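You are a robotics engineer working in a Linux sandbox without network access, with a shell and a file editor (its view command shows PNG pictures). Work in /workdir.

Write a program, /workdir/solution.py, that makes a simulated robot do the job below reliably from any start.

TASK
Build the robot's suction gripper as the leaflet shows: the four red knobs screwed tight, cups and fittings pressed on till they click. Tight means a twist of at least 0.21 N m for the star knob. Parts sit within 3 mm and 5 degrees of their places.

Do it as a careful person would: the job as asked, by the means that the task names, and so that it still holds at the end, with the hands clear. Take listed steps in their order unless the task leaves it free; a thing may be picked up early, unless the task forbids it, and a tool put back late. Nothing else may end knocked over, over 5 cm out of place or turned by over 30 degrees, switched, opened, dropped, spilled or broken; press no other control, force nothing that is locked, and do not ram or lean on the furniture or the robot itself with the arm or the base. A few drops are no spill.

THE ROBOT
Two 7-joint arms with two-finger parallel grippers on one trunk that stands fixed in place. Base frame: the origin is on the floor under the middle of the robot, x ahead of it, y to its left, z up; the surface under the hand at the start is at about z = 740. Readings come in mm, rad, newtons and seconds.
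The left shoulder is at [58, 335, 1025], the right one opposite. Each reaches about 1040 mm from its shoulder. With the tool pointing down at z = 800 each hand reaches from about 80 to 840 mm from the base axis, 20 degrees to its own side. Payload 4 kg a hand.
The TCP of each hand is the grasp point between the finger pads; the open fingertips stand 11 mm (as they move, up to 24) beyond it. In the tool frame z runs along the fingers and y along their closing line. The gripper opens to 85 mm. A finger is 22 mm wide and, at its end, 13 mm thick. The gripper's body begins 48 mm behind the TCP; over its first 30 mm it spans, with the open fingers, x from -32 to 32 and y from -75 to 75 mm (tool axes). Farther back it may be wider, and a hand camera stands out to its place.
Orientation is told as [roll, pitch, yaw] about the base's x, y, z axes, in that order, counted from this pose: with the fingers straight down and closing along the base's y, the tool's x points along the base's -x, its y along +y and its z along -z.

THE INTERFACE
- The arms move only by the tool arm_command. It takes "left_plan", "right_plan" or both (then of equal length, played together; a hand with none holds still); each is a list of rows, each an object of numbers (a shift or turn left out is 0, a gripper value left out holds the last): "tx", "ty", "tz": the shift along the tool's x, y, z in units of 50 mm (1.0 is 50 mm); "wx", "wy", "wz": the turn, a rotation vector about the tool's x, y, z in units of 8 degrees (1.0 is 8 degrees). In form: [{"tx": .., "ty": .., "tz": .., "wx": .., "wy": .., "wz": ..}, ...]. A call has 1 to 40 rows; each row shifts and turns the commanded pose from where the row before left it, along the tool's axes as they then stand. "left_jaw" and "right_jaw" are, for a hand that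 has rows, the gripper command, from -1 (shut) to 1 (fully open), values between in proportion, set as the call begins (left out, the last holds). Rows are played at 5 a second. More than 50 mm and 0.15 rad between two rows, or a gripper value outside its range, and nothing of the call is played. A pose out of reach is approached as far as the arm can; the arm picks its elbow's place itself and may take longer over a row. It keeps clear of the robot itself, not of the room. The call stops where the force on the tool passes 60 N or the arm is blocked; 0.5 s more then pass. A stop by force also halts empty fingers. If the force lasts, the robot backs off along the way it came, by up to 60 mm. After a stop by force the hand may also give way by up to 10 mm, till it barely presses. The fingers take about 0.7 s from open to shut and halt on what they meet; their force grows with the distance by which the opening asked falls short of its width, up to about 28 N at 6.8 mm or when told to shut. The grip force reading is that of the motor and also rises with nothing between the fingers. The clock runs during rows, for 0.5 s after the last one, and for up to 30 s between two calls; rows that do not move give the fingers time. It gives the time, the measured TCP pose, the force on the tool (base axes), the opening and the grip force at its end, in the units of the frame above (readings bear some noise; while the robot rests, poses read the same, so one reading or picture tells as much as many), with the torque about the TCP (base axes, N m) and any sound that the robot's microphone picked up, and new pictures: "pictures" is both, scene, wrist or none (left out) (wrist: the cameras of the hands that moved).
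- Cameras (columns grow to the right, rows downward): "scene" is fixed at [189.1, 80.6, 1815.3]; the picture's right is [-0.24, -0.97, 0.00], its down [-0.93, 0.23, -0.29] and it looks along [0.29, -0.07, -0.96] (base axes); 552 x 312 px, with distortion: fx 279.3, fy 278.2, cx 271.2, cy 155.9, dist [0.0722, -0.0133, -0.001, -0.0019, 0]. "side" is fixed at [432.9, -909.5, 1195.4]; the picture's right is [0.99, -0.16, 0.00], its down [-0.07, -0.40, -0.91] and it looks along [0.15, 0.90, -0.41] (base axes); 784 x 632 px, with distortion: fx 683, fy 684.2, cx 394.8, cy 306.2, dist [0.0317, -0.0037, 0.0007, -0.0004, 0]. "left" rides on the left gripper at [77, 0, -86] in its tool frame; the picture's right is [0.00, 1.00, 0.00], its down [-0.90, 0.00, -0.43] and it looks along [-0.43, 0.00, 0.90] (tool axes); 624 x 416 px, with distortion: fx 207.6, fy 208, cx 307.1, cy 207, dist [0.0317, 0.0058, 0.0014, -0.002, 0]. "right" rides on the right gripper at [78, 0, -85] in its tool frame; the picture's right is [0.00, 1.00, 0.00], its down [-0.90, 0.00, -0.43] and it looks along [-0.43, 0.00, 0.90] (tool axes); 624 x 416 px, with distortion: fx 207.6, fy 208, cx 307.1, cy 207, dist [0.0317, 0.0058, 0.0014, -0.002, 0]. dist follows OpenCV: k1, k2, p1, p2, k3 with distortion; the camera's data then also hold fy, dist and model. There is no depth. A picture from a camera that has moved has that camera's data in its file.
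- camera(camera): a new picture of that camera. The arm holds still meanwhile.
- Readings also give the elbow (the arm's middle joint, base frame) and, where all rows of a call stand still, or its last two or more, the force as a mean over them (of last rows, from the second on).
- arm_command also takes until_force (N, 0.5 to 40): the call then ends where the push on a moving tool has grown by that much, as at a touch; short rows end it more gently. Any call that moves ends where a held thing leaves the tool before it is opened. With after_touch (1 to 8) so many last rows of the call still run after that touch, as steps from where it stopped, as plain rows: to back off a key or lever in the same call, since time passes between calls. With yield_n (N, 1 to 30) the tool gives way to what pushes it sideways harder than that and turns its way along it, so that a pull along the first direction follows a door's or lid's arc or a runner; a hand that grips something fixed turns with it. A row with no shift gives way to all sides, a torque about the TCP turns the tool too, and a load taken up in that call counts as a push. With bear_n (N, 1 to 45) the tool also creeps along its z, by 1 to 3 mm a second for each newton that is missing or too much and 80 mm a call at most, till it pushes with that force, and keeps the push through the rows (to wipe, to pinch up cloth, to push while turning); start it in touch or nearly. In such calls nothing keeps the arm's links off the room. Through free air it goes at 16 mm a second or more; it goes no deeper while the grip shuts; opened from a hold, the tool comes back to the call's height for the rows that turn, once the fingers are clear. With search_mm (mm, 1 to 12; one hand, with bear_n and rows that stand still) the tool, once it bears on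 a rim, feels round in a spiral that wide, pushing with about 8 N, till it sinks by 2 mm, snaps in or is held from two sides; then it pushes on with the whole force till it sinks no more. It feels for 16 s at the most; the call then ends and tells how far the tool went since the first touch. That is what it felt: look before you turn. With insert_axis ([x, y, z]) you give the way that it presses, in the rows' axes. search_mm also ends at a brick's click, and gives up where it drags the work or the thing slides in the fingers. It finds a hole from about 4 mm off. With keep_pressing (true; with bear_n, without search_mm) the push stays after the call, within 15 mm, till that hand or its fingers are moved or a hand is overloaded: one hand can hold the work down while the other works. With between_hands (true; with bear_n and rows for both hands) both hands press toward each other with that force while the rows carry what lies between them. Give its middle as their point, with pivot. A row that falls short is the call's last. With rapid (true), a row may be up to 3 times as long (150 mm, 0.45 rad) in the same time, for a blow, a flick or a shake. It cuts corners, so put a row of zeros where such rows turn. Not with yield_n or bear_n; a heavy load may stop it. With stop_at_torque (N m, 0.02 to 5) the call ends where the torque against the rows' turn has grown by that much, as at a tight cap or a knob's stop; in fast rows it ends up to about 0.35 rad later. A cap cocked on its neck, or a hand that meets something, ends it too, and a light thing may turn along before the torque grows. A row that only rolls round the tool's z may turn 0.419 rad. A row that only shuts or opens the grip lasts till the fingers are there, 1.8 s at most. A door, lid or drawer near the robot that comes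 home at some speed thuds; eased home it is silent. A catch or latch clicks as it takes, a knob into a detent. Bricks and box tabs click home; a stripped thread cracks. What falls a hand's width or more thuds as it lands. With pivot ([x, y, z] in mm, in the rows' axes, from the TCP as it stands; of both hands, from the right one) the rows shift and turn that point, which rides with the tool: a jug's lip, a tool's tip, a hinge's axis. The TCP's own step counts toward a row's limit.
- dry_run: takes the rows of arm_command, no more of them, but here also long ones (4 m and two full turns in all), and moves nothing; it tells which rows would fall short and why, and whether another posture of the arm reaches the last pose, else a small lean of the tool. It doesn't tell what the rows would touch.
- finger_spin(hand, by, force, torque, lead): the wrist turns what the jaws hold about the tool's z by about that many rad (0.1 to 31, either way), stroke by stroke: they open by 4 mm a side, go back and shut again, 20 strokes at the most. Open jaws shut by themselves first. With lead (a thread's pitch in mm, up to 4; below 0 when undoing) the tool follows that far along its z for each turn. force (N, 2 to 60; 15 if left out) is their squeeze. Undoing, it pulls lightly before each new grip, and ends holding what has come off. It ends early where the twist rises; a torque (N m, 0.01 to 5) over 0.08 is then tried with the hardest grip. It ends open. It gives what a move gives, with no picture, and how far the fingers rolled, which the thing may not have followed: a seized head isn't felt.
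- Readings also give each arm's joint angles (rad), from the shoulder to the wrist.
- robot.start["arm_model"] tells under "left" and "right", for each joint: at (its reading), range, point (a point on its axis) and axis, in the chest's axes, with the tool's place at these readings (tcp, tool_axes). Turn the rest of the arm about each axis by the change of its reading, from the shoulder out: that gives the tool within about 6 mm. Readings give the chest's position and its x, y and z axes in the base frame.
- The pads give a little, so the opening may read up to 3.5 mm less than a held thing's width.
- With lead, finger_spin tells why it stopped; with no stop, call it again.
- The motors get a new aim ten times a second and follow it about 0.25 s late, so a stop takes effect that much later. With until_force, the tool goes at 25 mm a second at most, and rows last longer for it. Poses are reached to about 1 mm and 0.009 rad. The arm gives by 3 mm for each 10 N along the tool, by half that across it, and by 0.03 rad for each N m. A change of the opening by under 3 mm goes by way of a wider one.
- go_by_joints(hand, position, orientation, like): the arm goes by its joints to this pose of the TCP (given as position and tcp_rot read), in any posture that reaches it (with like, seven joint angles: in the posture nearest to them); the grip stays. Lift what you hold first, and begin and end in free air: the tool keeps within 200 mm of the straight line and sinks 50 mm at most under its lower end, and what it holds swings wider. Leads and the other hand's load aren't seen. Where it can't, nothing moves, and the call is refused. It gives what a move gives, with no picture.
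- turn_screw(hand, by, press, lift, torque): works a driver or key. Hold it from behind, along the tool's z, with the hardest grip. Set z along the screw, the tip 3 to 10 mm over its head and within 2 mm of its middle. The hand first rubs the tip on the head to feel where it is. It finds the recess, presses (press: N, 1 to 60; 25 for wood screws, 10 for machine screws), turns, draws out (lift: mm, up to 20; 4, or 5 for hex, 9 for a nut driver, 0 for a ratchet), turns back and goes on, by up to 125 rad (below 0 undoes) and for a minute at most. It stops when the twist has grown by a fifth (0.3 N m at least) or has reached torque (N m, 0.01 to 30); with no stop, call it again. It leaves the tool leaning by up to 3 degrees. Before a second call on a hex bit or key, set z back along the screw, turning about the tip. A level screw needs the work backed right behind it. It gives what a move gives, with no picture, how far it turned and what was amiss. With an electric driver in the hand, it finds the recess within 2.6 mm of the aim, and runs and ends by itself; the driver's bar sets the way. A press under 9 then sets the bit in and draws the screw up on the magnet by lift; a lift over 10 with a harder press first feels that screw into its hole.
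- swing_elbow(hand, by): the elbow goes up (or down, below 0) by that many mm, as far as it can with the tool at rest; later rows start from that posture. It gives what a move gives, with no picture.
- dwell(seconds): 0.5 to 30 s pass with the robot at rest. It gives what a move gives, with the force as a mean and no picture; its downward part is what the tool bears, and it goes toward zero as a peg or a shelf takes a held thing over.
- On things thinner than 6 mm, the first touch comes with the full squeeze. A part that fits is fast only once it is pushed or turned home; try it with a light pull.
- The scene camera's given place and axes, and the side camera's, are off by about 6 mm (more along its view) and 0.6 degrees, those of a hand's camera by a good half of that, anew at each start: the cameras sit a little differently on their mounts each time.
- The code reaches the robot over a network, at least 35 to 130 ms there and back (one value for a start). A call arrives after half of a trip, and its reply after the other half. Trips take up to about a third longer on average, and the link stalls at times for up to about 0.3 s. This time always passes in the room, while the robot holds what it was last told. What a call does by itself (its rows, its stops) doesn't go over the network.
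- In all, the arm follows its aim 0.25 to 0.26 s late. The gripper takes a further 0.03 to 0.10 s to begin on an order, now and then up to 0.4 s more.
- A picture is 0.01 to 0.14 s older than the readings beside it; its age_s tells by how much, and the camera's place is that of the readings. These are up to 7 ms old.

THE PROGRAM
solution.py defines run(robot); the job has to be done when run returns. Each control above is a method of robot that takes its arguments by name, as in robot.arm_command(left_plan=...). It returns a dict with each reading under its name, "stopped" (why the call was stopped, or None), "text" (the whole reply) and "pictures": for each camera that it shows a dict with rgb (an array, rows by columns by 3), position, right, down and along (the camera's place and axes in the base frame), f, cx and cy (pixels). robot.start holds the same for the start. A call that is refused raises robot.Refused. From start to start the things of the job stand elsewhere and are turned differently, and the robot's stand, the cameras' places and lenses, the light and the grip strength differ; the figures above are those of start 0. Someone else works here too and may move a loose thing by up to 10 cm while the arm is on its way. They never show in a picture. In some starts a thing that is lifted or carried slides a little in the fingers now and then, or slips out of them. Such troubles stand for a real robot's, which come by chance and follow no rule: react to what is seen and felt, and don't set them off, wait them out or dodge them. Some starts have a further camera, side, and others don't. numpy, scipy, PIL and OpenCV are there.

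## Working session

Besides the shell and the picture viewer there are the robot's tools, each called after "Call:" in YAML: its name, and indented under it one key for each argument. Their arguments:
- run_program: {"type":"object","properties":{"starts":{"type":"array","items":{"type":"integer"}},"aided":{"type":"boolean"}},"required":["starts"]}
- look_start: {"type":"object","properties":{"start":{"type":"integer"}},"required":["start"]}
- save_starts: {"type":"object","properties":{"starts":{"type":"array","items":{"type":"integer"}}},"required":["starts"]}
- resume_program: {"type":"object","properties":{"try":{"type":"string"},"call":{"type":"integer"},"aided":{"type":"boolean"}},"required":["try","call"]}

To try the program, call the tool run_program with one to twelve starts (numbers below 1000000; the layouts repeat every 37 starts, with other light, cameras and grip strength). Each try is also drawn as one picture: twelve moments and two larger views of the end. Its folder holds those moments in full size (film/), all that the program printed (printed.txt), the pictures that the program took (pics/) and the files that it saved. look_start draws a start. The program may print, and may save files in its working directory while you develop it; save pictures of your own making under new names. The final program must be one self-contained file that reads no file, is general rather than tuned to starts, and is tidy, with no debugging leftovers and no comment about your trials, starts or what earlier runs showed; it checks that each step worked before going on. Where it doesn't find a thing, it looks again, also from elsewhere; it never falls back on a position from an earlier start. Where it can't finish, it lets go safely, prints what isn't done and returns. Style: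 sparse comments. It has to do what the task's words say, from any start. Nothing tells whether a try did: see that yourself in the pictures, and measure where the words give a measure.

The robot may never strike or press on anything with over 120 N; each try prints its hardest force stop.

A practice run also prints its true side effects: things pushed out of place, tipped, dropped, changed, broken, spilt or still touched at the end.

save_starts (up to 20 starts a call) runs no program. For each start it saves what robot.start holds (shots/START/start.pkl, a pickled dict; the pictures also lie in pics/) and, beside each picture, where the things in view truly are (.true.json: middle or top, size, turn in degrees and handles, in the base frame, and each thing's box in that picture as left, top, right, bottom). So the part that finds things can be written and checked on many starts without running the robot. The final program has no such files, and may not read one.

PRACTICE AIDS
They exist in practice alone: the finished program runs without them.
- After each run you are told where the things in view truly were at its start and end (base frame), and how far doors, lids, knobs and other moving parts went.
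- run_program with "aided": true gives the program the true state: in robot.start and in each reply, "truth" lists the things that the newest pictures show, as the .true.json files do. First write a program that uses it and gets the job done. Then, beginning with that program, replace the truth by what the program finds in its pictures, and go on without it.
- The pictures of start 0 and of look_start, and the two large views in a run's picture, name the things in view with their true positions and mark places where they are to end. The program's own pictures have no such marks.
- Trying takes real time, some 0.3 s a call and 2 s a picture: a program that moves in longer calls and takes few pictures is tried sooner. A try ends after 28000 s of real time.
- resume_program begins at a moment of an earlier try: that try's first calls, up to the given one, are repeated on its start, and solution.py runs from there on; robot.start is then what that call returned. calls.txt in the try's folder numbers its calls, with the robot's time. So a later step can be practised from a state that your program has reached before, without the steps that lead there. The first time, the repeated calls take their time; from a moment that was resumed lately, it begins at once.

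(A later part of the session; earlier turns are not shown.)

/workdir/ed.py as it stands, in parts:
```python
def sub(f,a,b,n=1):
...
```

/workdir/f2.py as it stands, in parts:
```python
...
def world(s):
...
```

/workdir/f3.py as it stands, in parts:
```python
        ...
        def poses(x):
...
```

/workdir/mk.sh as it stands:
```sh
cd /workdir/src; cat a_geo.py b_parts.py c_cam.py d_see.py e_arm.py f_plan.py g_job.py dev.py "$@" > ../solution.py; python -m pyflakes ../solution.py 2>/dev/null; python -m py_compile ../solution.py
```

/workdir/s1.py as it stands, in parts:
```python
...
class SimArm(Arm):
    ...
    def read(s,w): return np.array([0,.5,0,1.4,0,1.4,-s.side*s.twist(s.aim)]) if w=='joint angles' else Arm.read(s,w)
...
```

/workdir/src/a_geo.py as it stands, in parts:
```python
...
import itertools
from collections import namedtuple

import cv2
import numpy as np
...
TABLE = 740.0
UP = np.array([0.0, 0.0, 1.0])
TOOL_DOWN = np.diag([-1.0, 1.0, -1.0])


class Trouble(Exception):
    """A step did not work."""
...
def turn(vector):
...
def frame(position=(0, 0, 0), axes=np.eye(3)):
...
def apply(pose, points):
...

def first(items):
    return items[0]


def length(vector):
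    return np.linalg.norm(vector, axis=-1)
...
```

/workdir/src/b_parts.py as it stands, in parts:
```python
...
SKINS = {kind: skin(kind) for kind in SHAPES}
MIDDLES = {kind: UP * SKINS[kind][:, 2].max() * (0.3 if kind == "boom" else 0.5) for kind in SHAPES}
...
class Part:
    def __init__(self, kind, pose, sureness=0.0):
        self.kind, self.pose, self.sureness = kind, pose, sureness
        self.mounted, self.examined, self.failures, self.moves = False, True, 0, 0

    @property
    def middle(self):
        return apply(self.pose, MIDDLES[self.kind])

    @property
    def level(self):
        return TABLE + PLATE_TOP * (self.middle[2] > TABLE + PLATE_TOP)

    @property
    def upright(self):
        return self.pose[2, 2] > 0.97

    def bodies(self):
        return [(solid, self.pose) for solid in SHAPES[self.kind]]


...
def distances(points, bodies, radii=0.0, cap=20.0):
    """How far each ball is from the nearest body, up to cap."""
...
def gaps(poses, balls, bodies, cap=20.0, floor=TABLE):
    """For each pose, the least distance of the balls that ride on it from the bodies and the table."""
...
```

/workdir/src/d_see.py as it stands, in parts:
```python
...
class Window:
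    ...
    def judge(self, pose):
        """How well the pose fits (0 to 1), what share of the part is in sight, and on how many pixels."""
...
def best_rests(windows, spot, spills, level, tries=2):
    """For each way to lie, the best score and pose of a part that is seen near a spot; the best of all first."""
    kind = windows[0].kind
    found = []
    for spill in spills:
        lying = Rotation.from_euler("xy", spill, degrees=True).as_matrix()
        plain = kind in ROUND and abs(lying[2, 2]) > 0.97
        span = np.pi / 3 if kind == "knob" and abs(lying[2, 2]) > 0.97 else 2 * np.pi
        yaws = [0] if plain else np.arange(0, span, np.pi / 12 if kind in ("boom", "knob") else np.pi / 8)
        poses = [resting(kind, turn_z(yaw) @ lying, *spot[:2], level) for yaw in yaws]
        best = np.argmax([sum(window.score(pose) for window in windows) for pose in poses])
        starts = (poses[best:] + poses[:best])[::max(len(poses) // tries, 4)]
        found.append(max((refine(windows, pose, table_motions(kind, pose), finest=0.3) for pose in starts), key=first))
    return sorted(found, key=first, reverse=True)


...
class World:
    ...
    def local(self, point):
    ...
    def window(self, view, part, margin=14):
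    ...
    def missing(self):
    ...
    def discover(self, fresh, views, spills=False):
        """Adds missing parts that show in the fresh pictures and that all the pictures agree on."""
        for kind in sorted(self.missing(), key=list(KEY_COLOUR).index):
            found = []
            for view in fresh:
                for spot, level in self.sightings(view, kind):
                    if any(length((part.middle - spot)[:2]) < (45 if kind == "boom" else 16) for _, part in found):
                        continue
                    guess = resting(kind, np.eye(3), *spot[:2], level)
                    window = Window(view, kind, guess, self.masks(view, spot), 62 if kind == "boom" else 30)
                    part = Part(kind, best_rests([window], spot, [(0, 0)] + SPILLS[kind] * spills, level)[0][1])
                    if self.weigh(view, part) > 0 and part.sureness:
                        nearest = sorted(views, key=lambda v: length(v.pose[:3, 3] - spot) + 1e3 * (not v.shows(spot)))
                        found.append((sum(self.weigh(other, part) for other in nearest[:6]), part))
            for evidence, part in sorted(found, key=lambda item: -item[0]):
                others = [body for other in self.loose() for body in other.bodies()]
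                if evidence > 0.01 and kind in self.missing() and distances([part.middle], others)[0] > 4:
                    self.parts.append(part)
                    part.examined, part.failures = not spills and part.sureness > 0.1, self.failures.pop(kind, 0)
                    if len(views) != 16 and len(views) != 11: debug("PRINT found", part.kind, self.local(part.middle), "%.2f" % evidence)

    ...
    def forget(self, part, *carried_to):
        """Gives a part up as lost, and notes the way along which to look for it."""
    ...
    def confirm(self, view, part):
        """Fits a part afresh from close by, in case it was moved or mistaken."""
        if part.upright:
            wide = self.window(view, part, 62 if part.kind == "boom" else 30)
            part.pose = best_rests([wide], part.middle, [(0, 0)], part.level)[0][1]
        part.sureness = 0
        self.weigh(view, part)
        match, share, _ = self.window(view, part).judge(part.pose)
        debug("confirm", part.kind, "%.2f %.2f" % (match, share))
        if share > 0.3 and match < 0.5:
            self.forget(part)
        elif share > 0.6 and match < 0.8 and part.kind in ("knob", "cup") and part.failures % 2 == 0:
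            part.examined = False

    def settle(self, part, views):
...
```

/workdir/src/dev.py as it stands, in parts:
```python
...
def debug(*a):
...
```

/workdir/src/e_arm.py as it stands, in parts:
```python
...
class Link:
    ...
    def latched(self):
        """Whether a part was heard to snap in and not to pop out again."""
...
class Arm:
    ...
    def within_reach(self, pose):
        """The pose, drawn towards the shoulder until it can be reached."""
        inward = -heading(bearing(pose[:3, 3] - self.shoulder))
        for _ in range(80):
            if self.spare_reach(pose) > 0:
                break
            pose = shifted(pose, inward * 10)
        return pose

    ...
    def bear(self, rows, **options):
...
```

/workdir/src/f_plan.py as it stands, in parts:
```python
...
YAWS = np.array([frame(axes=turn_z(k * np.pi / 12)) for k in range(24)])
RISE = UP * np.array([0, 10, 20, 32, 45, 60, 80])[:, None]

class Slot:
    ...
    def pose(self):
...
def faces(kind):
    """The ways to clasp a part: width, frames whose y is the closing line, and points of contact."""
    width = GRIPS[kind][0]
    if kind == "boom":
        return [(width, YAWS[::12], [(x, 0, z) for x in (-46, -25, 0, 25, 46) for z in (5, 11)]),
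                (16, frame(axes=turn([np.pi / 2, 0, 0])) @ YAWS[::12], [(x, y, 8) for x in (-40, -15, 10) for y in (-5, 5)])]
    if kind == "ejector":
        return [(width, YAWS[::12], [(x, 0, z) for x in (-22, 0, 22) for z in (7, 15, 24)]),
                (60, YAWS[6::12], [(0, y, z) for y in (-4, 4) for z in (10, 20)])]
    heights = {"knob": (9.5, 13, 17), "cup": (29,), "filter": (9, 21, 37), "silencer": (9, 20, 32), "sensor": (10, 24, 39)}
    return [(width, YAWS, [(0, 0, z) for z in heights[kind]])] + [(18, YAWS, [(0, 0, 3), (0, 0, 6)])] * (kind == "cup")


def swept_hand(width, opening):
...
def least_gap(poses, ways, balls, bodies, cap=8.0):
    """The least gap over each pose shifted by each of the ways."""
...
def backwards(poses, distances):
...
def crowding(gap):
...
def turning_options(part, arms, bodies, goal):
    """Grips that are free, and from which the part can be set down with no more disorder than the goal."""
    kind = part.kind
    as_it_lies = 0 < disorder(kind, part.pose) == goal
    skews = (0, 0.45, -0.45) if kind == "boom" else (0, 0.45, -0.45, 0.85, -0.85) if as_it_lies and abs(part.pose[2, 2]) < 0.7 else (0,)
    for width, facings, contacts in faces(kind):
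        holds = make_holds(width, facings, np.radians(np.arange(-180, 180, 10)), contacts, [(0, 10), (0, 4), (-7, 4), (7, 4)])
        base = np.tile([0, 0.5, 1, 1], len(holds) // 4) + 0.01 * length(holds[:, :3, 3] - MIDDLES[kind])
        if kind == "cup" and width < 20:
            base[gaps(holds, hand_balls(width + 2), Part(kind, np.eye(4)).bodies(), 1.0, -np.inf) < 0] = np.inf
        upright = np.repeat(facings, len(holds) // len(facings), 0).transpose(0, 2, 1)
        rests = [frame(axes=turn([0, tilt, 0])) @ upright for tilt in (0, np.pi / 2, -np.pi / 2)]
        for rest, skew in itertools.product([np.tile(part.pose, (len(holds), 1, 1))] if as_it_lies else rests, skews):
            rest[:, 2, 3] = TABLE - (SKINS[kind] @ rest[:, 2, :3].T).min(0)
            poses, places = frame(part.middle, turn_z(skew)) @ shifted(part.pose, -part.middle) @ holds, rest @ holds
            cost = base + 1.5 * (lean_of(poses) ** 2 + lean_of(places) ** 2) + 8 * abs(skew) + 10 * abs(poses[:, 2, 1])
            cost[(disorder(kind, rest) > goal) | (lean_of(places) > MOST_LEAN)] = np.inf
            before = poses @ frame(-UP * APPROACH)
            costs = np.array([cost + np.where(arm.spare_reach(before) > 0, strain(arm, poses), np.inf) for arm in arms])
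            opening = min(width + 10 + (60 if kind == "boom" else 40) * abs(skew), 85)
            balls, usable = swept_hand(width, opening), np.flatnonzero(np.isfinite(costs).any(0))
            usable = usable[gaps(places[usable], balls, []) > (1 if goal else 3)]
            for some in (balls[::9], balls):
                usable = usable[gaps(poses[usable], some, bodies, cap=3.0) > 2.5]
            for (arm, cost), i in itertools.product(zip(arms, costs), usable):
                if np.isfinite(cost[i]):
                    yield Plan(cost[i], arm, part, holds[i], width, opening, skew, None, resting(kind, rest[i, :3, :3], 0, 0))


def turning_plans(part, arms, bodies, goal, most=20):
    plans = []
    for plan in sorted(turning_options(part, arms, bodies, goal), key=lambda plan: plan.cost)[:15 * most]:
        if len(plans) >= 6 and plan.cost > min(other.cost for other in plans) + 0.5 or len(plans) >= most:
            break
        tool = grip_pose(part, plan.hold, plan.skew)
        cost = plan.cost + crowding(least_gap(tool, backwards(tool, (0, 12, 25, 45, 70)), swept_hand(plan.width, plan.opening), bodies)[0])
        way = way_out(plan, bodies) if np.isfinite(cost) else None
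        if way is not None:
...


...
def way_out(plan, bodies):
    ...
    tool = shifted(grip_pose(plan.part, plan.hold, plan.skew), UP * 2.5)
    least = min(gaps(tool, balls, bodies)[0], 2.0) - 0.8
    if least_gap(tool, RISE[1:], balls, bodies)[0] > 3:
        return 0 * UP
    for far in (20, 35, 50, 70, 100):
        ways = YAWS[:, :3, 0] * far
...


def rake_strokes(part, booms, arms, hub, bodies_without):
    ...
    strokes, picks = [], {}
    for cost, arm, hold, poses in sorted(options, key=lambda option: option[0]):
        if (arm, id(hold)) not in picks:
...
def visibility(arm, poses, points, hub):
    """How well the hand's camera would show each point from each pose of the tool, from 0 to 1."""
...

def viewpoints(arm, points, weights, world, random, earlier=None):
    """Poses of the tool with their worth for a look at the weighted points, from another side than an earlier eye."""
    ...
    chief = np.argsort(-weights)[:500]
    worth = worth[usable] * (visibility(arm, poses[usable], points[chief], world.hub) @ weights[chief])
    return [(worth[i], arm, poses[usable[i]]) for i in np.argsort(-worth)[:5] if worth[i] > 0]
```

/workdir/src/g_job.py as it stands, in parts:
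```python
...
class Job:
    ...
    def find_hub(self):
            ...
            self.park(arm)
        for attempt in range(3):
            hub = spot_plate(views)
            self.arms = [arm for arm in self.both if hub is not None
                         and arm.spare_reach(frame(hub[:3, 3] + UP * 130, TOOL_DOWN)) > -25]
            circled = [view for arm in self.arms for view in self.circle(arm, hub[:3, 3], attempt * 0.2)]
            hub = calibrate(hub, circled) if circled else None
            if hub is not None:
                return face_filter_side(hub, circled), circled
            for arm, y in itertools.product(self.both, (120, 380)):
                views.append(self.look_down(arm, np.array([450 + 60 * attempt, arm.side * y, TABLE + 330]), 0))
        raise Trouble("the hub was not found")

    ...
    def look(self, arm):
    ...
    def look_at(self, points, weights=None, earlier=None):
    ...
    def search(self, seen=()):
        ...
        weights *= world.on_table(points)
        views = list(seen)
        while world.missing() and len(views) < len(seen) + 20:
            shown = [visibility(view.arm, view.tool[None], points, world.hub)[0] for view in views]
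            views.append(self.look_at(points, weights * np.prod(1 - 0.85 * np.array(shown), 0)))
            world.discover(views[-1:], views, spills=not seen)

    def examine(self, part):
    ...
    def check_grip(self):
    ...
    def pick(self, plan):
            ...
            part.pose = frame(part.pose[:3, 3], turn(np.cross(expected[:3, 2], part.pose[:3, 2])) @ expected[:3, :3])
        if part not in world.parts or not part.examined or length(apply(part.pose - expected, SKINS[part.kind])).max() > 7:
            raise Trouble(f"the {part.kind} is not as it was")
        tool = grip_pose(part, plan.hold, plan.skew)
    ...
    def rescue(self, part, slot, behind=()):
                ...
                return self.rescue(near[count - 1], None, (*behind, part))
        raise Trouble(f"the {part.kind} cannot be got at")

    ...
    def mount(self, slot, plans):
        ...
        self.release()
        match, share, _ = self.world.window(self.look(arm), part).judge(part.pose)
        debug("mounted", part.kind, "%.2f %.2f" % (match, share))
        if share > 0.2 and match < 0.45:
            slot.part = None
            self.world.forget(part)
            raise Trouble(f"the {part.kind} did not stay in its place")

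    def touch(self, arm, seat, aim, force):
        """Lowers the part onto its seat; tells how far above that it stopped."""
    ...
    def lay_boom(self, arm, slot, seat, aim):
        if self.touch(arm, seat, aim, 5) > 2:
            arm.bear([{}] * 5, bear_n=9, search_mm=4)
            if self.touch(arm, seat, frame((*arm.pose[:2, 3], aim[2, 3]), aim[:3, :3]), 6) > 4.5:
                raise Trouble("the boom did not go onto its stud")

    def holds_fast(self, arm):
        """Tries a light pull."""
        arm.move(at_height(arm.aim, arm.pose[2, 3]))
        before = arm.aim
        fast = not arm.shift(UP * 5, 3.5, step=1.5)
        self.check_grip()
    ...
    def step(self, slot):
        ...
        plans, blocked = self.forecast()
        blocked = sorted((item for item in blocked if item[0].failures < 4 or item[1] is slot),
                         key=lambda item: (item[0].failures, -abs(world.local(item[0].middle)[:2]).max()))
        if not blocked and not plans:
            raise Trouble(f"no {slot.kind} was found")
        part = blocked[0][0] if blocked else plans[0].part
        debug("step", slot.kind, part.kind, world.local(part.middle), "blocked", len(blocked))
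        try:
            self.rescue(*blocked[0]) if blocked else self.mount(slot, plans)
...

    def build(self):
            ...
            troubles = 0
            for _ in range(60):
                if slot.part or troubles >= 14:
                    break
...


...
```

```bash
cd /workdir; cat > e5.py <<'E'
from ed import sub
sub('a_geo.py','''def first(items):
    return items[0]


''','')
sub('a_geo.py','from collections import namedtuple\n','from collections import namedtuple\nfrom operator import itemgetter\n')
sub('a_geo.py','TOOL_DOWN = np.diag([-1.0, 1.0, -1.0])\n','TOOL_DOWN = np.diag([-1.0, 1.0, -1.0])\nSCORE = itemgetter(0)\n')
s=open('src/d_see.py').read();s=s.replace('key=first','key=SCORE').replace('sorted(found, key=lambda item: -item[0])','sorted(found, key=SCORE, reverse=True)');open('src/d_see.py','w').write(s)
# planner
sub('f_plan.py','''    return [(width, YAWS, [(0, 0, z) for z in heights[kind]])] + [(18, YAWS, [(0, 0, 3), (0, 0, 6)])] * (kind == "cup")
''','''    other = (18, YAWS, [(0, 0, 3), (0, 0, 6)]) if kind == "cup" else (2 * MIDDLES[kind][2], ON_SIDE, [MIDDLES[kind]])
    return [(width, YAWS, [(0, 0, z) for z in heights[kind]]), other]
''')
sub('f_plan.py','''(16, frame(axes=turn([np.pi / 2, 0, 0])) @ YAWS[::12], [''','''(16, ON_SIDE, [''')
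sub('f_plan.py','RISE = UP * np','ON_SIDE = frame(axes=turn([np.pi / 2, 0, 0])) @ YAWS[::12]\nRISE = UP * np')
sub('f_plan.py','''            opening = min(width + 10 + (60 if kind == "boom" else 40) * abs(skew), 85)''','''            opening = min(width + 10 - part.daring * 1.6 + (60 if kind == "boom" else 40) * abs(skew), 85)''')
sub('f_plan.py','gaps(poses[usable], some, bodies, cap=3.0) > 2.5]','gaps(poses[usable], some, bodies, cap=3.0) + part.daring > 2.5]')
sub('f_plan.py','''        cost = plan.cost + crowding(least_gap(tool, backwards(tool, (0, 12, 25, 45, 70)), swept_hand(plan.width, plan.opening), bodies)[0])
''','''        gap = least_gap(tool, backwards(tool, (0, 12, 25, 45, 70)), swept_hand(plan.width, plan.opening), bodies)[0]
        cost = plan.cost + crowding(gap + part.daring)
''')
sub('f_plan.py','''    least = min(gaps(tool, balls, bodies)[0], 2.0) - 0.8
    if least_gap(tool, RISE[1:], balls, bodies)[0] > 3:
''','''    least = min(gaps(tool, balls, bodies)[0], 2.0) - 0.8 - plan.part.daring
    if least_gap(tool, RISE[1:], balls, bodies)[0] > (3 - plan.part.daring if plan.part.level == TABLE else least):
''')
sub('b_parts.py','''    @property
    def upright(self):''','''    @property
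    def daring(self):
        """How much of the usual clearance is given up once attempts on this part have failed."""
        return 0.75 * np.clip(self.failures - 1, 0, 4)

    @property
    def upright(self):''')
# occlusion
sub('f_plan.py','''def viewpoints(arm,''','''def in_sight(eye, points, world):
    """Which points are not hidden from an eye by the parts that are fitted."""
    ways = (eye - points) / length(eye - points)[:, None]
    samples = points + ways * np.arange(14, 150, 9.0)[:, None, None]
    bodies = [body for part in world.parts if part.mounted for body in part.bodies()]
    return distances(samples.reshape(-1, 3), bodies, cap=3.0).reshape(samples.shape[:2]).min(0) > 2


def viewpoints(arm,''')
sub('f_plan.py','''    worth = worth[usable] * (visibility(arm, poses[usable], points[chief], world.hub) @ weights[chief])
    return [(worth[i], arm, poses[usable[i]]) for i in np.argsort(-worth)[:5] if worth[i] > 0]''','''    poses, shown = poses[usable], visibility(arm, poses[usable], points[chief], world.hub) * weights[chief] * worth[usable, None]
    choices = [(shown[i] @ in_sight((poses[i] @ arm.mount)[:3, 3], points[chief], world), arm, poses[i])
               for i in np.argsort(-shown.sum(1))[:40]]
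    return [choice for choice in sorted(choices, key=SCORE, reverse=True)[:5] if choice[0] > 0]''')
s=open('src/f_plan.py').read();s=s.replace('key=lambda option: option[0]','key=SCORE');open('src/f_plan.py','w').write(s)
sub('g_job.py','''        views = list(seen)
        while world.missing() and len(views) < len(seen) + 20:
            shown = [visibility(view.arm, view.tool[None], points, world.hub)[0] for view in views]
            views.append(self.look_at(points, weights * np.prod(1 - 0.85 * np.array(shown), 0)))
            world.discover(views[-1:], views, spills=not seen)
''','''        views, fresh = list(seen), seen
        while world.missing() and len(views) < len(seen) + 20:
            for view in fresh:
                weights *= 1 - 0.85 * visibility(view.arm, view.tool[None], points, world.hub)[0] * in_sight(view.pose[:3, 3], points, world)
            fresh = [self.look_at(points, weights)]
            views += fresh
            world.discover(fresh, views, spills=not seen)
''')
# job
sub('g_job.py','''        if part not in world.parts or not part.examined or length(apply(part.pose - expected, SKINS[part.kind])).max() > 7:
            raise''','''        if part not in world.parts or not part.examined or length(apply(part.pose - expected, SKINS[part.kind])).max() > 7 + 3 * part.daring:
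            part.examined &= part.upright
            raise''')
sub('g_job.py','''        raise Trouble(f"the {part.kind} cannot be got at")''','''        part.examined = False
        raise Trouble(f"the {part.kind} cannot be got at")''')
sub('g_job.py','''        match, share, _ = self.world.window(self.look(arm), part).judge(part.pose)
        debug("mounted", part.kind, "%.2f %.2f" % (match, share))
        if share > 0.2 and match < 0.45:
            slot.part = None
            self.world.forget(part)
            raise Trouble(f"the {part.kind} did not stay in its place")
''','''        for attempt in range(3):
            view = self.look_at(apply(part.pose, SKINS[part.kind][::5]) + UP * 10) if attempt else self.look(arm)
            match, share, _ = self.world.window(view, part).judge(part.pose)
            debug("mounted", part.kind, "%.2f %.2f" % (match, share))
            if match > 0.5 or share < 0.2 and not attempt:
                return
        slot.part = None
        self.world.forget(part)
        raise Trouble(f"the {part.kind} did not stay in its place")
''')
sub('g_job.py','''        self.touch(arm, seat, aim, 5)
        for options in (dict(bear_n=22, search_mm=4), dict(bear_n=35)):
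            if not self.link.latched() and ("search_mm" in options or arm.pose[2, 3] - seat[2, 3] < slot.entry - 3):
                arm.bear([{}] * 6, **options)
                self.check_grip()
                debug("press", arm.pose[:3, 3] - seat[:3, 3], self.link.sounds)
        if not self.link.latched():
''','''        self.touch(arm, seat, aim, 5)
        for force in (16, 24, 35):
            on_pin = arm.pose[2, 3] - seat[2, 3] < slot.entry - 3
            if self.link.latched() or not on_pin and force > 16:
                break
            arm.bear([{}] * 6, bear_n=force) if on_pin else arm.bear([{}] * 6, bear_n=22, search_mm=4)
            self.check_grip()
            debug("press", arm.pose[:3, 3] - seat[:3, 3], self.link.sounds)
        if not self.link.latched():
''')
sub('g_job.py','''        blocked = sorted((item for item in blocked if item[0].failures < 4 or item[1] is slot),
                         key=lambda item: (item[0].failures, -abs(world.local(item[0].middle)[:2]).max()))
''','''        blocked = [(part, own) for part, own in blocked if part.failures + part.moves < 7 or own is slot or part.level > TABLE]
        blocked.sort(key=lambda item: (item[0].failures + item[0].moves - 3 * (not item[0].upright or item[0].level > TABLE),
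                                       -abs(world.local(item[0].middle)[:2]).max()))
''')
sub('g_job.py','''        part = blocked[0][0] if blocked else plans[0].part
''','''        part = blocked[0][0] if blocked else plans[0].part
        part.moves += 1
''')
sub('g_job.py','''            for _ in range(60):
                if slot.part or troubles >= 14:''','''            for _ in range(80):
                if slot.part or troubles >= 20:''')
E
python e5.py; sh mk.sh; python q20.py 023_start109,524,boom 023_start113,1830,ejector 023_start113,1872,ejector 023_start136,1596,silencer 023_start118,704,boom 023_start112,441,boom 022_start94,1520,ejector 022_start92,v52,boom 2>&1 | cut -c1-170 | sed 's/array//g'
```

```text
    settle boom 5241.479549007275 5241.479549007275 5604.4858791738025 [-0.62  0.    0.79] [-0.57  0.04  0.82] [([   0.72,    0.95, 4413.42]), ([   0.86,    0.8
023_start109,524,boom 66 true [-79.98 144.42  44.  ] 35 got [-79.34 144.86  46.08] 38 True
    settle ejector 2354.3911946865974 2354.3911946865974 4220.042178497425 [ 0. -1.  0.] [-0.01 -0.94 -0.34] [([   0.75,    0.96, 3270.95]), ([   0.61,    0.98,
023_start113,1830,ejector 188 true [ 23.06 -11.03  75.  ] 111 got [ 23.27 -10.38  75.14] 110 True
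    settle ejector 3038.7370165277807 3038.7370165277807 4220.582073667662 [ 0. -1.  0.] [-0.01 -0.95 -0.32] [([   0.79,    0.95, 2737.08]), ([   0.79,    0.98,
023_start113,1872,ejector 193 true [ 23.06 -11.03  75.  ] 111 got [ 23.81 -10.33  75.16] 109 True
    settle silencer 420.66142054946124 420.66142054946124 543.5881055674035 [ 0.    1.   -0.03] [0.36 0.89 0.3 ] [([  0.6 ,   0.39, 476.05]), ([  0.56,   0.46, 
023_start136,1596,silencer 149 true [65.17 23.85 69.  ] 91 got [63.63 22.93 73.06] 73 True
    settle boom 1641.8059523228999 1641.8059523228999 1644.3681580051434 [-1.  0.  0.] [-1. -0. -0.] [([   0.93,    1.  , 1004.56]), ([  0.91,   1.  , 929.37])]
023_start118,704,boom 87 true [181.43 347.38  55.  ] 90 got [181.57 347.27  55.  ] 90 True
    settle boom 1110.4632271462706 510.03795590869936 1955.1890259432535 [0. 0. 1.] [-0.14 -0.01  0.99] [([   0.39,    0.56, 1869.29]), ([   0.75,    0.64, 2386
023_start112,441,boom 62 true [-80.99  81.28  81.  ] 19 got [-83.14  83.62  75.6 ] 0 True
    settle ejector 5486.857398319093 5486.857398319093 5528.624163585695 [ 0. -1.  0.] [ 0.05 -1.    0.01] [([   0.86,    1.  , 3673.69]), ([   0.91,    1.  , 3
022_start94,1520,ejector 176 true [ -34.91 -150.97   12.  ] 90 got [ -36.15 -150.92   12.  ] 90 True
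    settle boom 1586.575113436384 851.232798684421 1601.5066498861966 [0. 0. 1.] [ 0.01 -0.03  1.  ] [([   0.87,    0.97, 1810.71]), ([  0.7 ,   0.62, 637.98])]
022_start92,v52,boom 52 true [ 1.97  2.01 75.  ] 0 got [ 2.02  2.19 75.6 ] 0 True
```

```bash
cd /workdir; ls; wc -l src/*.py; cat mk.sh
```

```text
__pycache__
base.py
c1.py
c2.py
c3.py
cal0.pkl
cal0.py
d_old.py
dl.py
e1.py
e2.py
e3.py
e4.py
e5.py
ed.py
f1.py
f2.py
f3.py
g1.py
g2.py
g3.py
h1.py
hubs.pkl
hubs_true.pkl
lay.py
lg.sh
lib.py
m1.py
m2.py
m3.py
mk.sh
mont.py
o1.txt
o2.txt
p1.py
pics
q1.py
q10.py
q11.py
q12.py
q13.py
q14.py
q15.py
q16.py
q17.py
q18.py
q19.py
q2.py
q20.py
q21.py
q22.py
q23.py
q24.py
q25.py
q26.py
q3.py
q4.py
q5.py
q6.py
q7.py
q8.py
q9.py
runs
s1.py
s2.py
s3.py
s4.py
seg.sh
shots
solution.py
src
src_bak1
st.sh
start0
sv.py
tl.py
v
   86 src/a_geo.py
  172 src/b_parts.py
  159 src/c_cam.py
  414 src/d_see.py
   68 src/dev.py
  158 src/e_arm.py
  365 src/f_plan.py
  501 src/g_job.py
   39 src/t_drop.py
    5 src/t_stop.py
   28 src/t_survey.py
 1995 total
cd /workdir/src; cat a_geo.py b_parts.py c_cam.py d_see.py e_arm.py f_plan.py g_job.py dev.py "$@" > ../solution.py; python -m pyflakes ../solution.py 2>/dev/null; python -m py_compile ../solution.py
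```

```bash
cd /workdir; cat src/a_geo.py src/b_parts.py src/c_cam.py
```

```text
"""Builds the suction gripper: booms, knobs, cups, filter, ejector, silencer, sensor."""
import itertools
from collections import namedtuple
from operator import itemgetter

import cv2
import numpy as np
from scipy.ndimage import map_coordinates
from scipy.optimize import least_squares, minimize
from scipy.spatial.transform import Rotation

TABLE = 740.0
UP = np.array([0.0, 0.0, 1.0])
TOOL_DOWN = np.diag([-1.0, 1.0, -1.0])
SCORE = itemgetter(0)


class Trouble(Exception):
    """A step did not work."""


# ---------------------------------------------------------------- geometry

def turn(vector):
    return Rotation.from_rotvec(vector).as_matrix()


def turn_z(angle):
    return turn(UP * angle)


def turn_vector(matrix):
    return Rotation.from_matrix(matrix).as_rotvec()


def frame(position=(0, 0, 0), axes=np.eye(3)):
    pose = np.eye(4)
    pose[:3, :3], pose[:3, 3] = axes, position
    return pose


def shifted(pose, shift):
    return frame(pose[:3, 3] + shift, pose[:3, :3])


def at_height(pose, z):
    return frame((*pose[:2, 3], z), pose[:3, :3])


def inverse(pose):
    return frame(-pose[:3, :3].T @ pose[:3, 3], pose[:3, :3].T)


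def apply(pose, points):
    return np.asarray(points, float) @ pose[:3, :3].T + pose[:3, 3]


def heading(angle):
    return np.array([np.cos(angle), np.sin(angle), 0.0])


def bearing(vector):
    return np.arctan2(vector[..., 1], vector[..., 0])


def wrap(angle):
    return (angle + np.pi) % (2 * np.pi) - np.pi


def length(vector):
    return np.linalg.norm(vector, axis=-1)


def tool_axes(yaw, lean=(0, 0, 0)):
    return turn(lean) @ turn_z(yaw) @ TOOL_DOWN


def yaw_of(axes):
    return np.arctan2(-axes[..., 1, 0] - axes[..., 0, 1], axes[..., 1, 1] - axes[..., 0, 0])


def yaw_and_lean(axes):
    lean = np.cross(-UP, axes[:, 2])
    return yaw_of(axes), lean * np.arccos(np.clip(-axes[2, 2], -1, 1)) / (length(lean) + 1e-12)


# ---------------------------------------------------------------- shapes

class Solid:
    """An upright prism with rounded corners, between heights low and high of its frame."""

    def __init__(self, colour, low, high, half_x, half_y=None, corner=0.0, x=0.0, y=0.0, yaw=0.0, taper=1.0):
        if half_y is None:
            half_y = corner = half_x
        self.colour, self.corner = colour, corner * max(taper, 1)
        self.pose = frame((x, y, (low + high) / 2), turn_z(yaw))
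        self.half = np.array([half_x * max(taper, 1), half_y * max(taper, 1), (high - low) / 2])
        angles = (np.arange(20) + 0.5) * np.pi / 10 if corner else (np.arange(4) + 0.5) * np.pi / 2
        ring = np.stack([np.cos(angles), np.sin(angles), 0 * angles], 1)
        ring = ring * corner + np.sign(ring) * [half_x - corner, half_y - corner, 0]
        self.corners = apply(self.pose, np.vstack([ring - UP * self.half[2], ring * taper + UP * self.half[2]]))

    def distance(self, points, place):
        pose = place @ self.pose
        q = abs((points - pose[:3, 3]) @ pose[:3, :3]) - self.half + [self.corner, self.corner, 0]
        x, y, z = q[..., 0], q[..., 1], q[..., 2]
        flat = np.hypot(np.maximum(x, 0), np.maximum(y, 0)) + np.minimum(np.maximum(x, y), 0) - self.corner
        return np.hypot(np.maximum(flat, 0), np.maximum(z, 0)) + np.minimum(np.maximum(flat, z), 0)


SHAPES = {
    "boom": [Solid("grey", 0, 16, 55, 11), Solid("dark", 16, 16.1, 3.5, x=-37), Solid("dark", -0.1, 0, 3.5, x=-37),
             Solid("brass", 16, 21, 7.5, x=38), Solid("brass", 21, 31, 4, x=38)],
    "knob": [Solid("red", 0, 7.5, 7.5), Solid("red", 7.5, 20, 11.5)]
            + [Solid("red", 7.5, 20, 14, 4, 4, yaw=k * np.pi / 3) for k in range(3)],
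    "cup": [Solid("blue", 0, 12, 9), Solid("blue", 12, 18, 10, taper=1.7), Solid("blue", 18, 22, 17, taper=0.8),
            Solid("blue", 22, 30, 13.6, taper=1.47)],
    "filter": [Solid("glossy", 0, 14, 14), Solid("orange", 14, 35, 13), Solid("glossy", 35, 42, 13.7)],
    "ejector": [Solid("grey", 0, 10, 30, 12), Solid("green", 10, 31, 30, 12), Solid("brass", 31, 41, 3, x=18)],
    "silencer": [Solid("dark", 0, 13, 9), Solid("white", 13, 38, 8)],
    "sensor": [Solid("steel", 0, 15, 10.5), Solid("steel", 15, 32, 9), Solid("yellow", 32, 47, 9)],
}

PLATE_HALF, PLATE_UNDER, PLATE_TOP = 95.0, 48.0, 60.0
TABLE_NEAR, TABLE_FAR, TABLE_SIDE = -210.0, 540.0, 650.0
DIAGONALS = np.radians([45, -45, 135, -135])
STUD_RADIUS, STUD_TOP = 75.0, 84.0

HUB_FOOT = ([Solid("dark", 0, 6, 60, 73), Solid("orange", 6, PLATE_UNDER, 44)]
            + [Solid("dark", 6, 11, 6, x=x, y=y) for x in (-48, 48) for y in (-61, 61)])
PLATE = Solid("slate", PLATE_UNDER, PLATE_TOP, PLATE_HALF, PLATE_HALF, 11)
HUB_TOP = ([PLATE, Solid("brass", PLATE_TOP, 71, 6, x=60), Solid("steel", PLATE_TOP, 70, 4.5, x=-60),
            Solid("brass", PLATE_TOP, 69, 5, 23, 5)]
           + [Solid("dark", PLATE_TOP, 66, 20, 18, 0, *heading(a)[:2] * 84, yaw=a) for a in DIAGONALS]
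           + [Solid("steel", PLATE_TOP, STUD_TOP, 3, 3, 3, *heading(a)[:2] * STUD_RADIUS) for a in DIAGONALS])
LEAFLET_HALF = 213.0
LEAFLET_BOARD = Solid("white", -6, 315, 6, LEAFLET_HALF + 12)
LEAFLET_STAND = Solid("white", 0, 240, 45, LEAFLET_HALF + 8, x=45)
LEAFLET_FOOT = Solid("white", 0, 8, 100, LEAFLET_HALF + 8, x=98)

COUNTS = {"boom": 4, "knob": 4, "cup": 4, "filter": 1, "ejector": 1, "silencer": 1, "sensor": 1}
ROUND, OBLONG = ("cup", "filter", "silencer", "sensor"), ("boom", "ejector")
KEY_COLOUR = {"knob": "red", "cup": "blue", "ejector": "green", "boom": "pale", "filter": "orange",
              "sensor": "yellow", "silencer": "white"}

# The ways a part can lie when it is not upright, as turns about its x and y in degrees.
SPILLS = {
    "boom": [(90, 0), (-90, 0), (180, -9), (0, 90), (0, -90), *itertools.product((0, 90, 180, -90), (38, -38))],
    "knob": [(180, 0), (90, 0), (50, 0)],
    "cup": [(180, 0), (60, 0), (90, 0)],
    "filter": [(90, 0), (180, 0)],
    "ejector": [(90, 0), (-90, 0), (0, 90), (0, -90), (180, -12)],
    "silencer": [(91.5, 0), (180, 0)],
    "sensor": [(92.5, 0), (180, 0)],
}


def skin(kind):
    """Points along the edges of a part."""
    points = []
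    for solid in SHAPES[kind] if kind != "knob" else [SHAPES[kind][0], Solid("red", 7.5, 20, 14)]:
        for ring in np.split(solid.corners, 2):
            for a, b in zip(ring, np.roll(ring, 1, 0)):
                points += list(np.linspace(a, b, int(length(b - a) / 6) + 1, endpoint=False))
    return np.array(points)


SKINS = {kind: skin(kind) for kind in SHAPES}
MIDDLES = {kind: UP * SKINS[kind][:, 2].max() * (0.3 if kind == "boom" else 0.5) for kind in SHAPES}


def resting(kind, axes, x, y, level=TABLE):
    """The pose of a part with these axes whose middle is over (x, y) and which lies at this level."""
    middle = axes @ MIDDLES[kind]
    return frame((x - middle[0], y - middle[1], level - (SKINS[kind] @ axes[2]).min()), axes)


class Part:
    def __init__(self, kind, pose, sureness=0.0):
        self.kind, self.pose, self.sureness = kind, pose, sureness
        self.mounted, self.examined, self.failures, self.moves = False, True, 0, 0

    @property
    def middle(self):
        return apply(self.pose, MIDDLES[self.kind])

    @property
    def level(self):
        return TABLE + PLATE_TOP * (self.middle[2] > TABLE + PLATE_TOP)

    @property
    def daring(self):
        """How much of the usual clearance is given up once attempts on this part have failed."""
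        return 0.75 * np.clip(self.failures - 1, 0, 4)

    @property
    def upright(self):
        return self.pose[2, 2] > 0.97

    def bodies(self):
        return [(solid, self.pose) for solid in SHAPES[self.kind]]


def fingertip(opening):
    """How far the fingertips stand beyond the TCP."""
    return np.sqrt(57.5 ** 2 - (opening / 2 - 5.7) ** 2) - 33.1


def hand_pieces(opening):
    """One half of the hand as groups of balls (x, y, z, radius) in the tool's frame."""
    tip, y = fingertip(opening), opening / 2
    pad = [(x, y + d, tip - s, 0) for x in (-11, 11) for d in (0, 7) for s in np.arange(0, 39, 4.0)]
    pad += [(x, y + d, tip, 0) for x in (-5.5, 0, 5.5) for d in (0, 7)]
    pad += [(0, y + 3.5, tip - s, 3.5) for s in (8, 16, 24, 32)]
    back = [(k * (7 + s / 7.5), y + 10 + s * 0.49, tip - s, 0) for k in (-1, 0, 1) for s in np.linspace(6, 45, 9)]
    back += [(k * 7, y + d, tip - 49, 6.5) for k in (-1, 1) for d in (8, 17, 26)]
    link = [(k * 14, (y + 7.5) * (1 - f) + 13.2 * f, (tip - 44.5) * (1 - f) - 77.5 * f, 6)
            for k in (-1, 1) for f in np.linspace(0, 1, 9)]
    outer = [(k * 7, 69 - 6 * f, -41 - 47 * f, 7) for k in (-1, 1) for f in np.linspace(0, 1, 6)]
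    palm = [(0, 10, -67, 19), (0, 13, -85, 29)]
    rest = [(84, 8, -99, 22), (55, 0, -115, 10), (60, 25, -152, 22)]
    rest += [(-55, y, -z, 0) for y in (0, 18) for z in (84, 103, 122)]
    rest += [(0, 0, -z, 39) for z in (112, 140, 165, 190)] + [(0, 0, -z, 48) for z in (230, 270, 310)]
    return [np.array(piece, float) for piece in (pad, back, link, outer, palm, rest)]


def hand_balls(opening):
    half = np.vstack(hand_pieces(opening))
    return np.vstack([half, half[half[:, 1] > 0] * [1, -1, 1, 1]])


def distances(points, bodies, radii=0.0, cap=20.0):
    """How far each ball is from the nearest body, up to cap."""
    points = np.asarray(points, np.float32)
    radii = np.broadcast_to(radii, len(points))
    least = np.full(len(points), cap)
    low, high = (points - (radii[:, None] + cap)).T.copy(), (points + (radii[:, None] + cap)).T.copy()
    box_low, box_high = low.min(1, initial=np.inf), high.max(1, initial=-np.inf)
    for solid, place in bodies:
        corners = apply(place, solid.corners)
        a, b = corners.min(0), corners.max(0)
        if (a < box_high).all() and (b > box_low).all():
            near = np.flatnonzero((low[2] < b[2]) & (low[1] < b[1]) & (high[1] > a[1]) & (low[0] < b[0]) & (high[0] > a[0]))
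            least[near] = np.minimum(least[near], solid.distance(points[near], place) - radii[near])
    return least


def gaps(poses, balls, bodies, cap=20.0, floor=TABLE):
    """For each pose, the least distance of the balls that ride on it from the bodies and the table."""
    poses = np.reshape(poses, (-1, 4, 4))
    points = (balls[:, :3] @ poses[:, :3, :3].transpose(0, 2, 1) + poses[:, None, :3, 3]).reshape(-1, 3)
    radii = np.tile(balls[:, 3], len(poses))
    least = np.minimum(distances(points, bodies, radii, cap), points[:, 2] - radii - floor)
    return least.reshape(len(poses), len(balls)).min(1)


def part_balls(kind, pose=np.eye(4)):
    return np.pad(apply(pose, SKINS[kind]), ((0, 0), (0, 1)))
# ---------------------------------------------------------------- pictures

class View:
    """A picture with its camera. A hand's camera is placed from the tool's pose and its mount."""

    def __init__(self, picture, arm=None):
        self.rgb = np.ascontiguousarray(picture["rgb"])
        self.focal = np.array([picture["f"], picture.get("fy", picture["f"])])
        self.centre = np.array([picture["cx"], picture["cy"]])
        self.dist = np.array(picture.get("dist", np.zeros(5)), float)
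        axes = np.array([picture[k] for k in ("right", "down", "along")], float).T
        self.given = frame(picture["position"], turn(turn_vector(axes)))
        self.arm = arm
        if arm:
            self.tool, self.opening = arm.pose, arm.opening

    @property
    def pose(self):
        return self.tool @ self.arm.mount if self.arm else self.given

    def project(self, points, pose=None):
        local = apply(inverse(self.pose if pose is None else pose), points)
        depth = np.maximum(local[..., 2], 1.0)
        x, y = local[..., 0] / depth, local[..., 1] / depth
        k1, k2, p1, p2, k3 = self.dist
        r2 = np.minimum(x * x + y * y, 4.0)
        gain = 1 + r2 * (k1 + r2 * (k2 + r2 * k3))
        u = x * gain + 2 * p1 * x * y + p2 * (r2 + 2 * x * x)
        v = y * gain + 2 * p2 * x * y + p1 * (r2 + 2 * y * y)
        return np.clip(np.stack([u, v], -1) * self.focal + self.centre, -9e3, 9e3)

    def shows(self, point):
        local = apply(inverse(self.pose), point)
        pixel = self.project(point)
        return length(local[:2]) < 1.9 * local[2] and (pixel > 0).all() and (pixel < self.rgb.shape[1::-1]).all()

    def onto(self, pixel, z):
        """The point at height z that a pixel shows."""
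        normal = (np.asarray(pixel, float) - self.centre) / self.focal
        ray = cv2.undistortPoints(normal.reshape(1, 1, 2), np.eye(3), self.dist).ravel()
        pose = self.pose
        ray = pose[:3, :3] @ np.append(ray, 1)
        return pose[:3, 3] + ray * (z - pose[2, 3]) / min(ray[2], -0.05)

    def sample(self, image, points):
        pixels = self.project(points).astype(np.float32)
        return cv2.remap(image, pixels[..., 0], pixels[..., 1], cv2.INTER_LINEAR)

    def table_and_dark(self):
        image = cv2.GaussianBlur(self.rgb, (0, 0), 1).astype(np.float32) + 2
        value = image.mean(2)
        bright = value > cv2.threshold(value.astype(np.uint8), 0, 1, cv2.THRESH_OTSU)[0]
        tint = image / value[..., None]
        value /= np.median(value[bright])
        table = (length(tint - np.median(tint[bright], 0)) < 0.07) & (value > 0.6)
        return table.astype(np.float32), (~table & (value > 0.22) & (value < 0.8)).astype(np.float32)


def spot_plate(views):
    """The rough pose of the hub: a dark square with table all round it."""
    xs, ys = np.arange(0, 1100, 5.0), np.arange(-1000, 1000, 5.0)
    grid = np.stack(np.broadcast_arrays(xs[:, None], ys, TABLE + PLATE_TOP), -1)
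    light = sum(view.sample(np.subtract(*view.table_and_dark()), grid) for view in views)
    x, y = np.mgrid[-180:181:5, -180:181:5]

    def mean_over(mask):
        return cv2.filter2D(light, -1, mask / mask.sum())

    found = []
    for yaw in np.radians(np.arange(-45, 45, 3)):
        a, b = x * np.cos(yaw) + y * np.sin(yaw), y * np.cos(yaw) - x * np.sin(yaw)
        out = np.maximum(abs(a), abs(b))
        sides = [mean_over((out > 98) & (out < 128) & (side == out)) for side in (a, -a, b, -b)]
        score = (np.mean(sides, 0) + np.min(sides, 0)) / 2 - mean_over(out < 92)
        i, j = np.unravel_index(score.argmax(), score.shape)
        found.append((score[i, j], xs[i], ys[j], yaw))
    score, x, y, yaw = max(found)
    return frame((x, y, TABLE), turn_z(yaw)) if score > 1.5 else None


def plate_outline(eye):
    """Points on the plate's outline as seen from eye, and their outward normals (hub frame)."""
    points, normals = [], []
    for side in range(4):
        normal = heading(side * np.pi / 2)
        if abs(eye @ normal - PLATE_HALF - 5) < 12:
            continue
        z = PLATE_UNDER if eye @ normal > PLATE_HALF else PLATE_TOP
        for along in np.linspace(-80, 80, 41):
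            points.append(normal * PLATE_HALF + np.cross(UP, normal) * along + UP * z)
            normals.append(normal)
    return np.array(points), np.array(normals)


def find_edges(view, pose, points, normals, reach):
    """Where the picture steps from plate to table near these points, with the step's direction."""
    pixels = view.project(points, pose)
    along = view.project(points + np.cross(normals, UP), pose) - pixels
    along /= length(along)[:, None] + 1e-9
    across = along[:, ::-1] * [1, -1]
    across *= np.sign(((view.project(points + normals, pose) - pixels) * across).sum(1))[:, None]
    steps = np.arange(-reach - 3, reach + 3.01, 0.25)
    grey = view.rgb.mean(2)
    spots = pixels[:, None] + steps[:, None] * across[:, None]
    profile = np.mean([map_coordinates(grey, (spots + k * along[:, None]).T[::-1], order=1, cval=np.nan).T
                       for k in (-1, 0, 1)], 0)
    slope = np.nan_to_num(profile[:, 6:] - profile[:, :-6])
    rows = np.arange(len(slope))
    peak = slope[:, 9:-9].argmax(1) + 9
    near = np.arange(-6, 7)
    weight = slope[rows[:, None], peak[:, None] + near]
    weight = np.maximum(weight - slope[rows, peak][:, None] / 2, 0) + 1e-9
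    offset = steps[peak + 3] + weight @ near / weight.sum(1) / 4
    inner, outer = profile[rows, peak - 6], profile[rows, peak + 12]
    good = np.isfinite(profile).all(1) & (inner > 0.2 * outer) & (inner < 0.8 * outer) & (outer > 50)
    return points[good], (pixels + offset[:, None] * across)[good], across[good]


def calibrate(hub, views):
    """Fits the hub's pose and the hand cameras' mounts to the plate's edges in all the views."""
    arms = sorted({view.arm for view in views}, key=lambda arm: arm.name)

    def unpack(x):
        mounts = {arm: arm.given_mount @ frame(d[:3], turn(d[3:] / 100))
                  for arm, d in zip(arms, x[3:].reshape(-1, 6))}
        return hub @ frame((x[0], x[1], 0), turn_z(x[2] / 100)), mounts

    def misses(x, edges):
        place, mounts = unpack(x)
        return np.concatenate(
            [((view.project(points, inverse(place) @ view.tool @ mounts[view.arm]) - pixels) * across).sum(1)
             for view, (points, pixels, across) in zip(views, edges)]
            + [x[3:] * np.tile([0.14] * 3 + [0.8] * 3, len(arms))])

    x = np.zeros(3 + 6 * len(arms))
    for reach in (20, 12, 6, 3, 2, 2):
        place, mounts = unpack(x)
        poses = [inverse(place) @ view.tool @ mounts[view.arm] for view in views]
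        edges = [find_edges(view, pose, *plate_outline(pose[:3, 3]), reach) for view, pose in zip(views, poses)]
        fit = least_squares(misses, x, loss="soft_l1", f_scale=0.2, args=(edges,))
        x = fit.x
    if (abs(fit.fun) < 0.5).sum() < 35 * len(views):
        return None
    place, mounts = unpack(x)
    for arm in arms:
        arm.mount = mounts[arm]
    return place


def face_filter_side(hub, views):
    """Turns the hub's frame so that its x points to the large brass pin."""
    def brass(pose):
        top = apply(pose, [[(60 + x, y, PLATE_TOP + 9) for x in (-3, 0, 3) for y in (-3, 0, 3)]])
        colours = np.array([view.sample(view.rgb, top).mean((0, 1)) for view in views]) + 10
        return np.mean(np.log(colours[:, 0] / colours[:, 2]))

    return max((hub @ frame(axes=turn_z(k * np.pi / 2)) for k in range(4)), key=brass)
```

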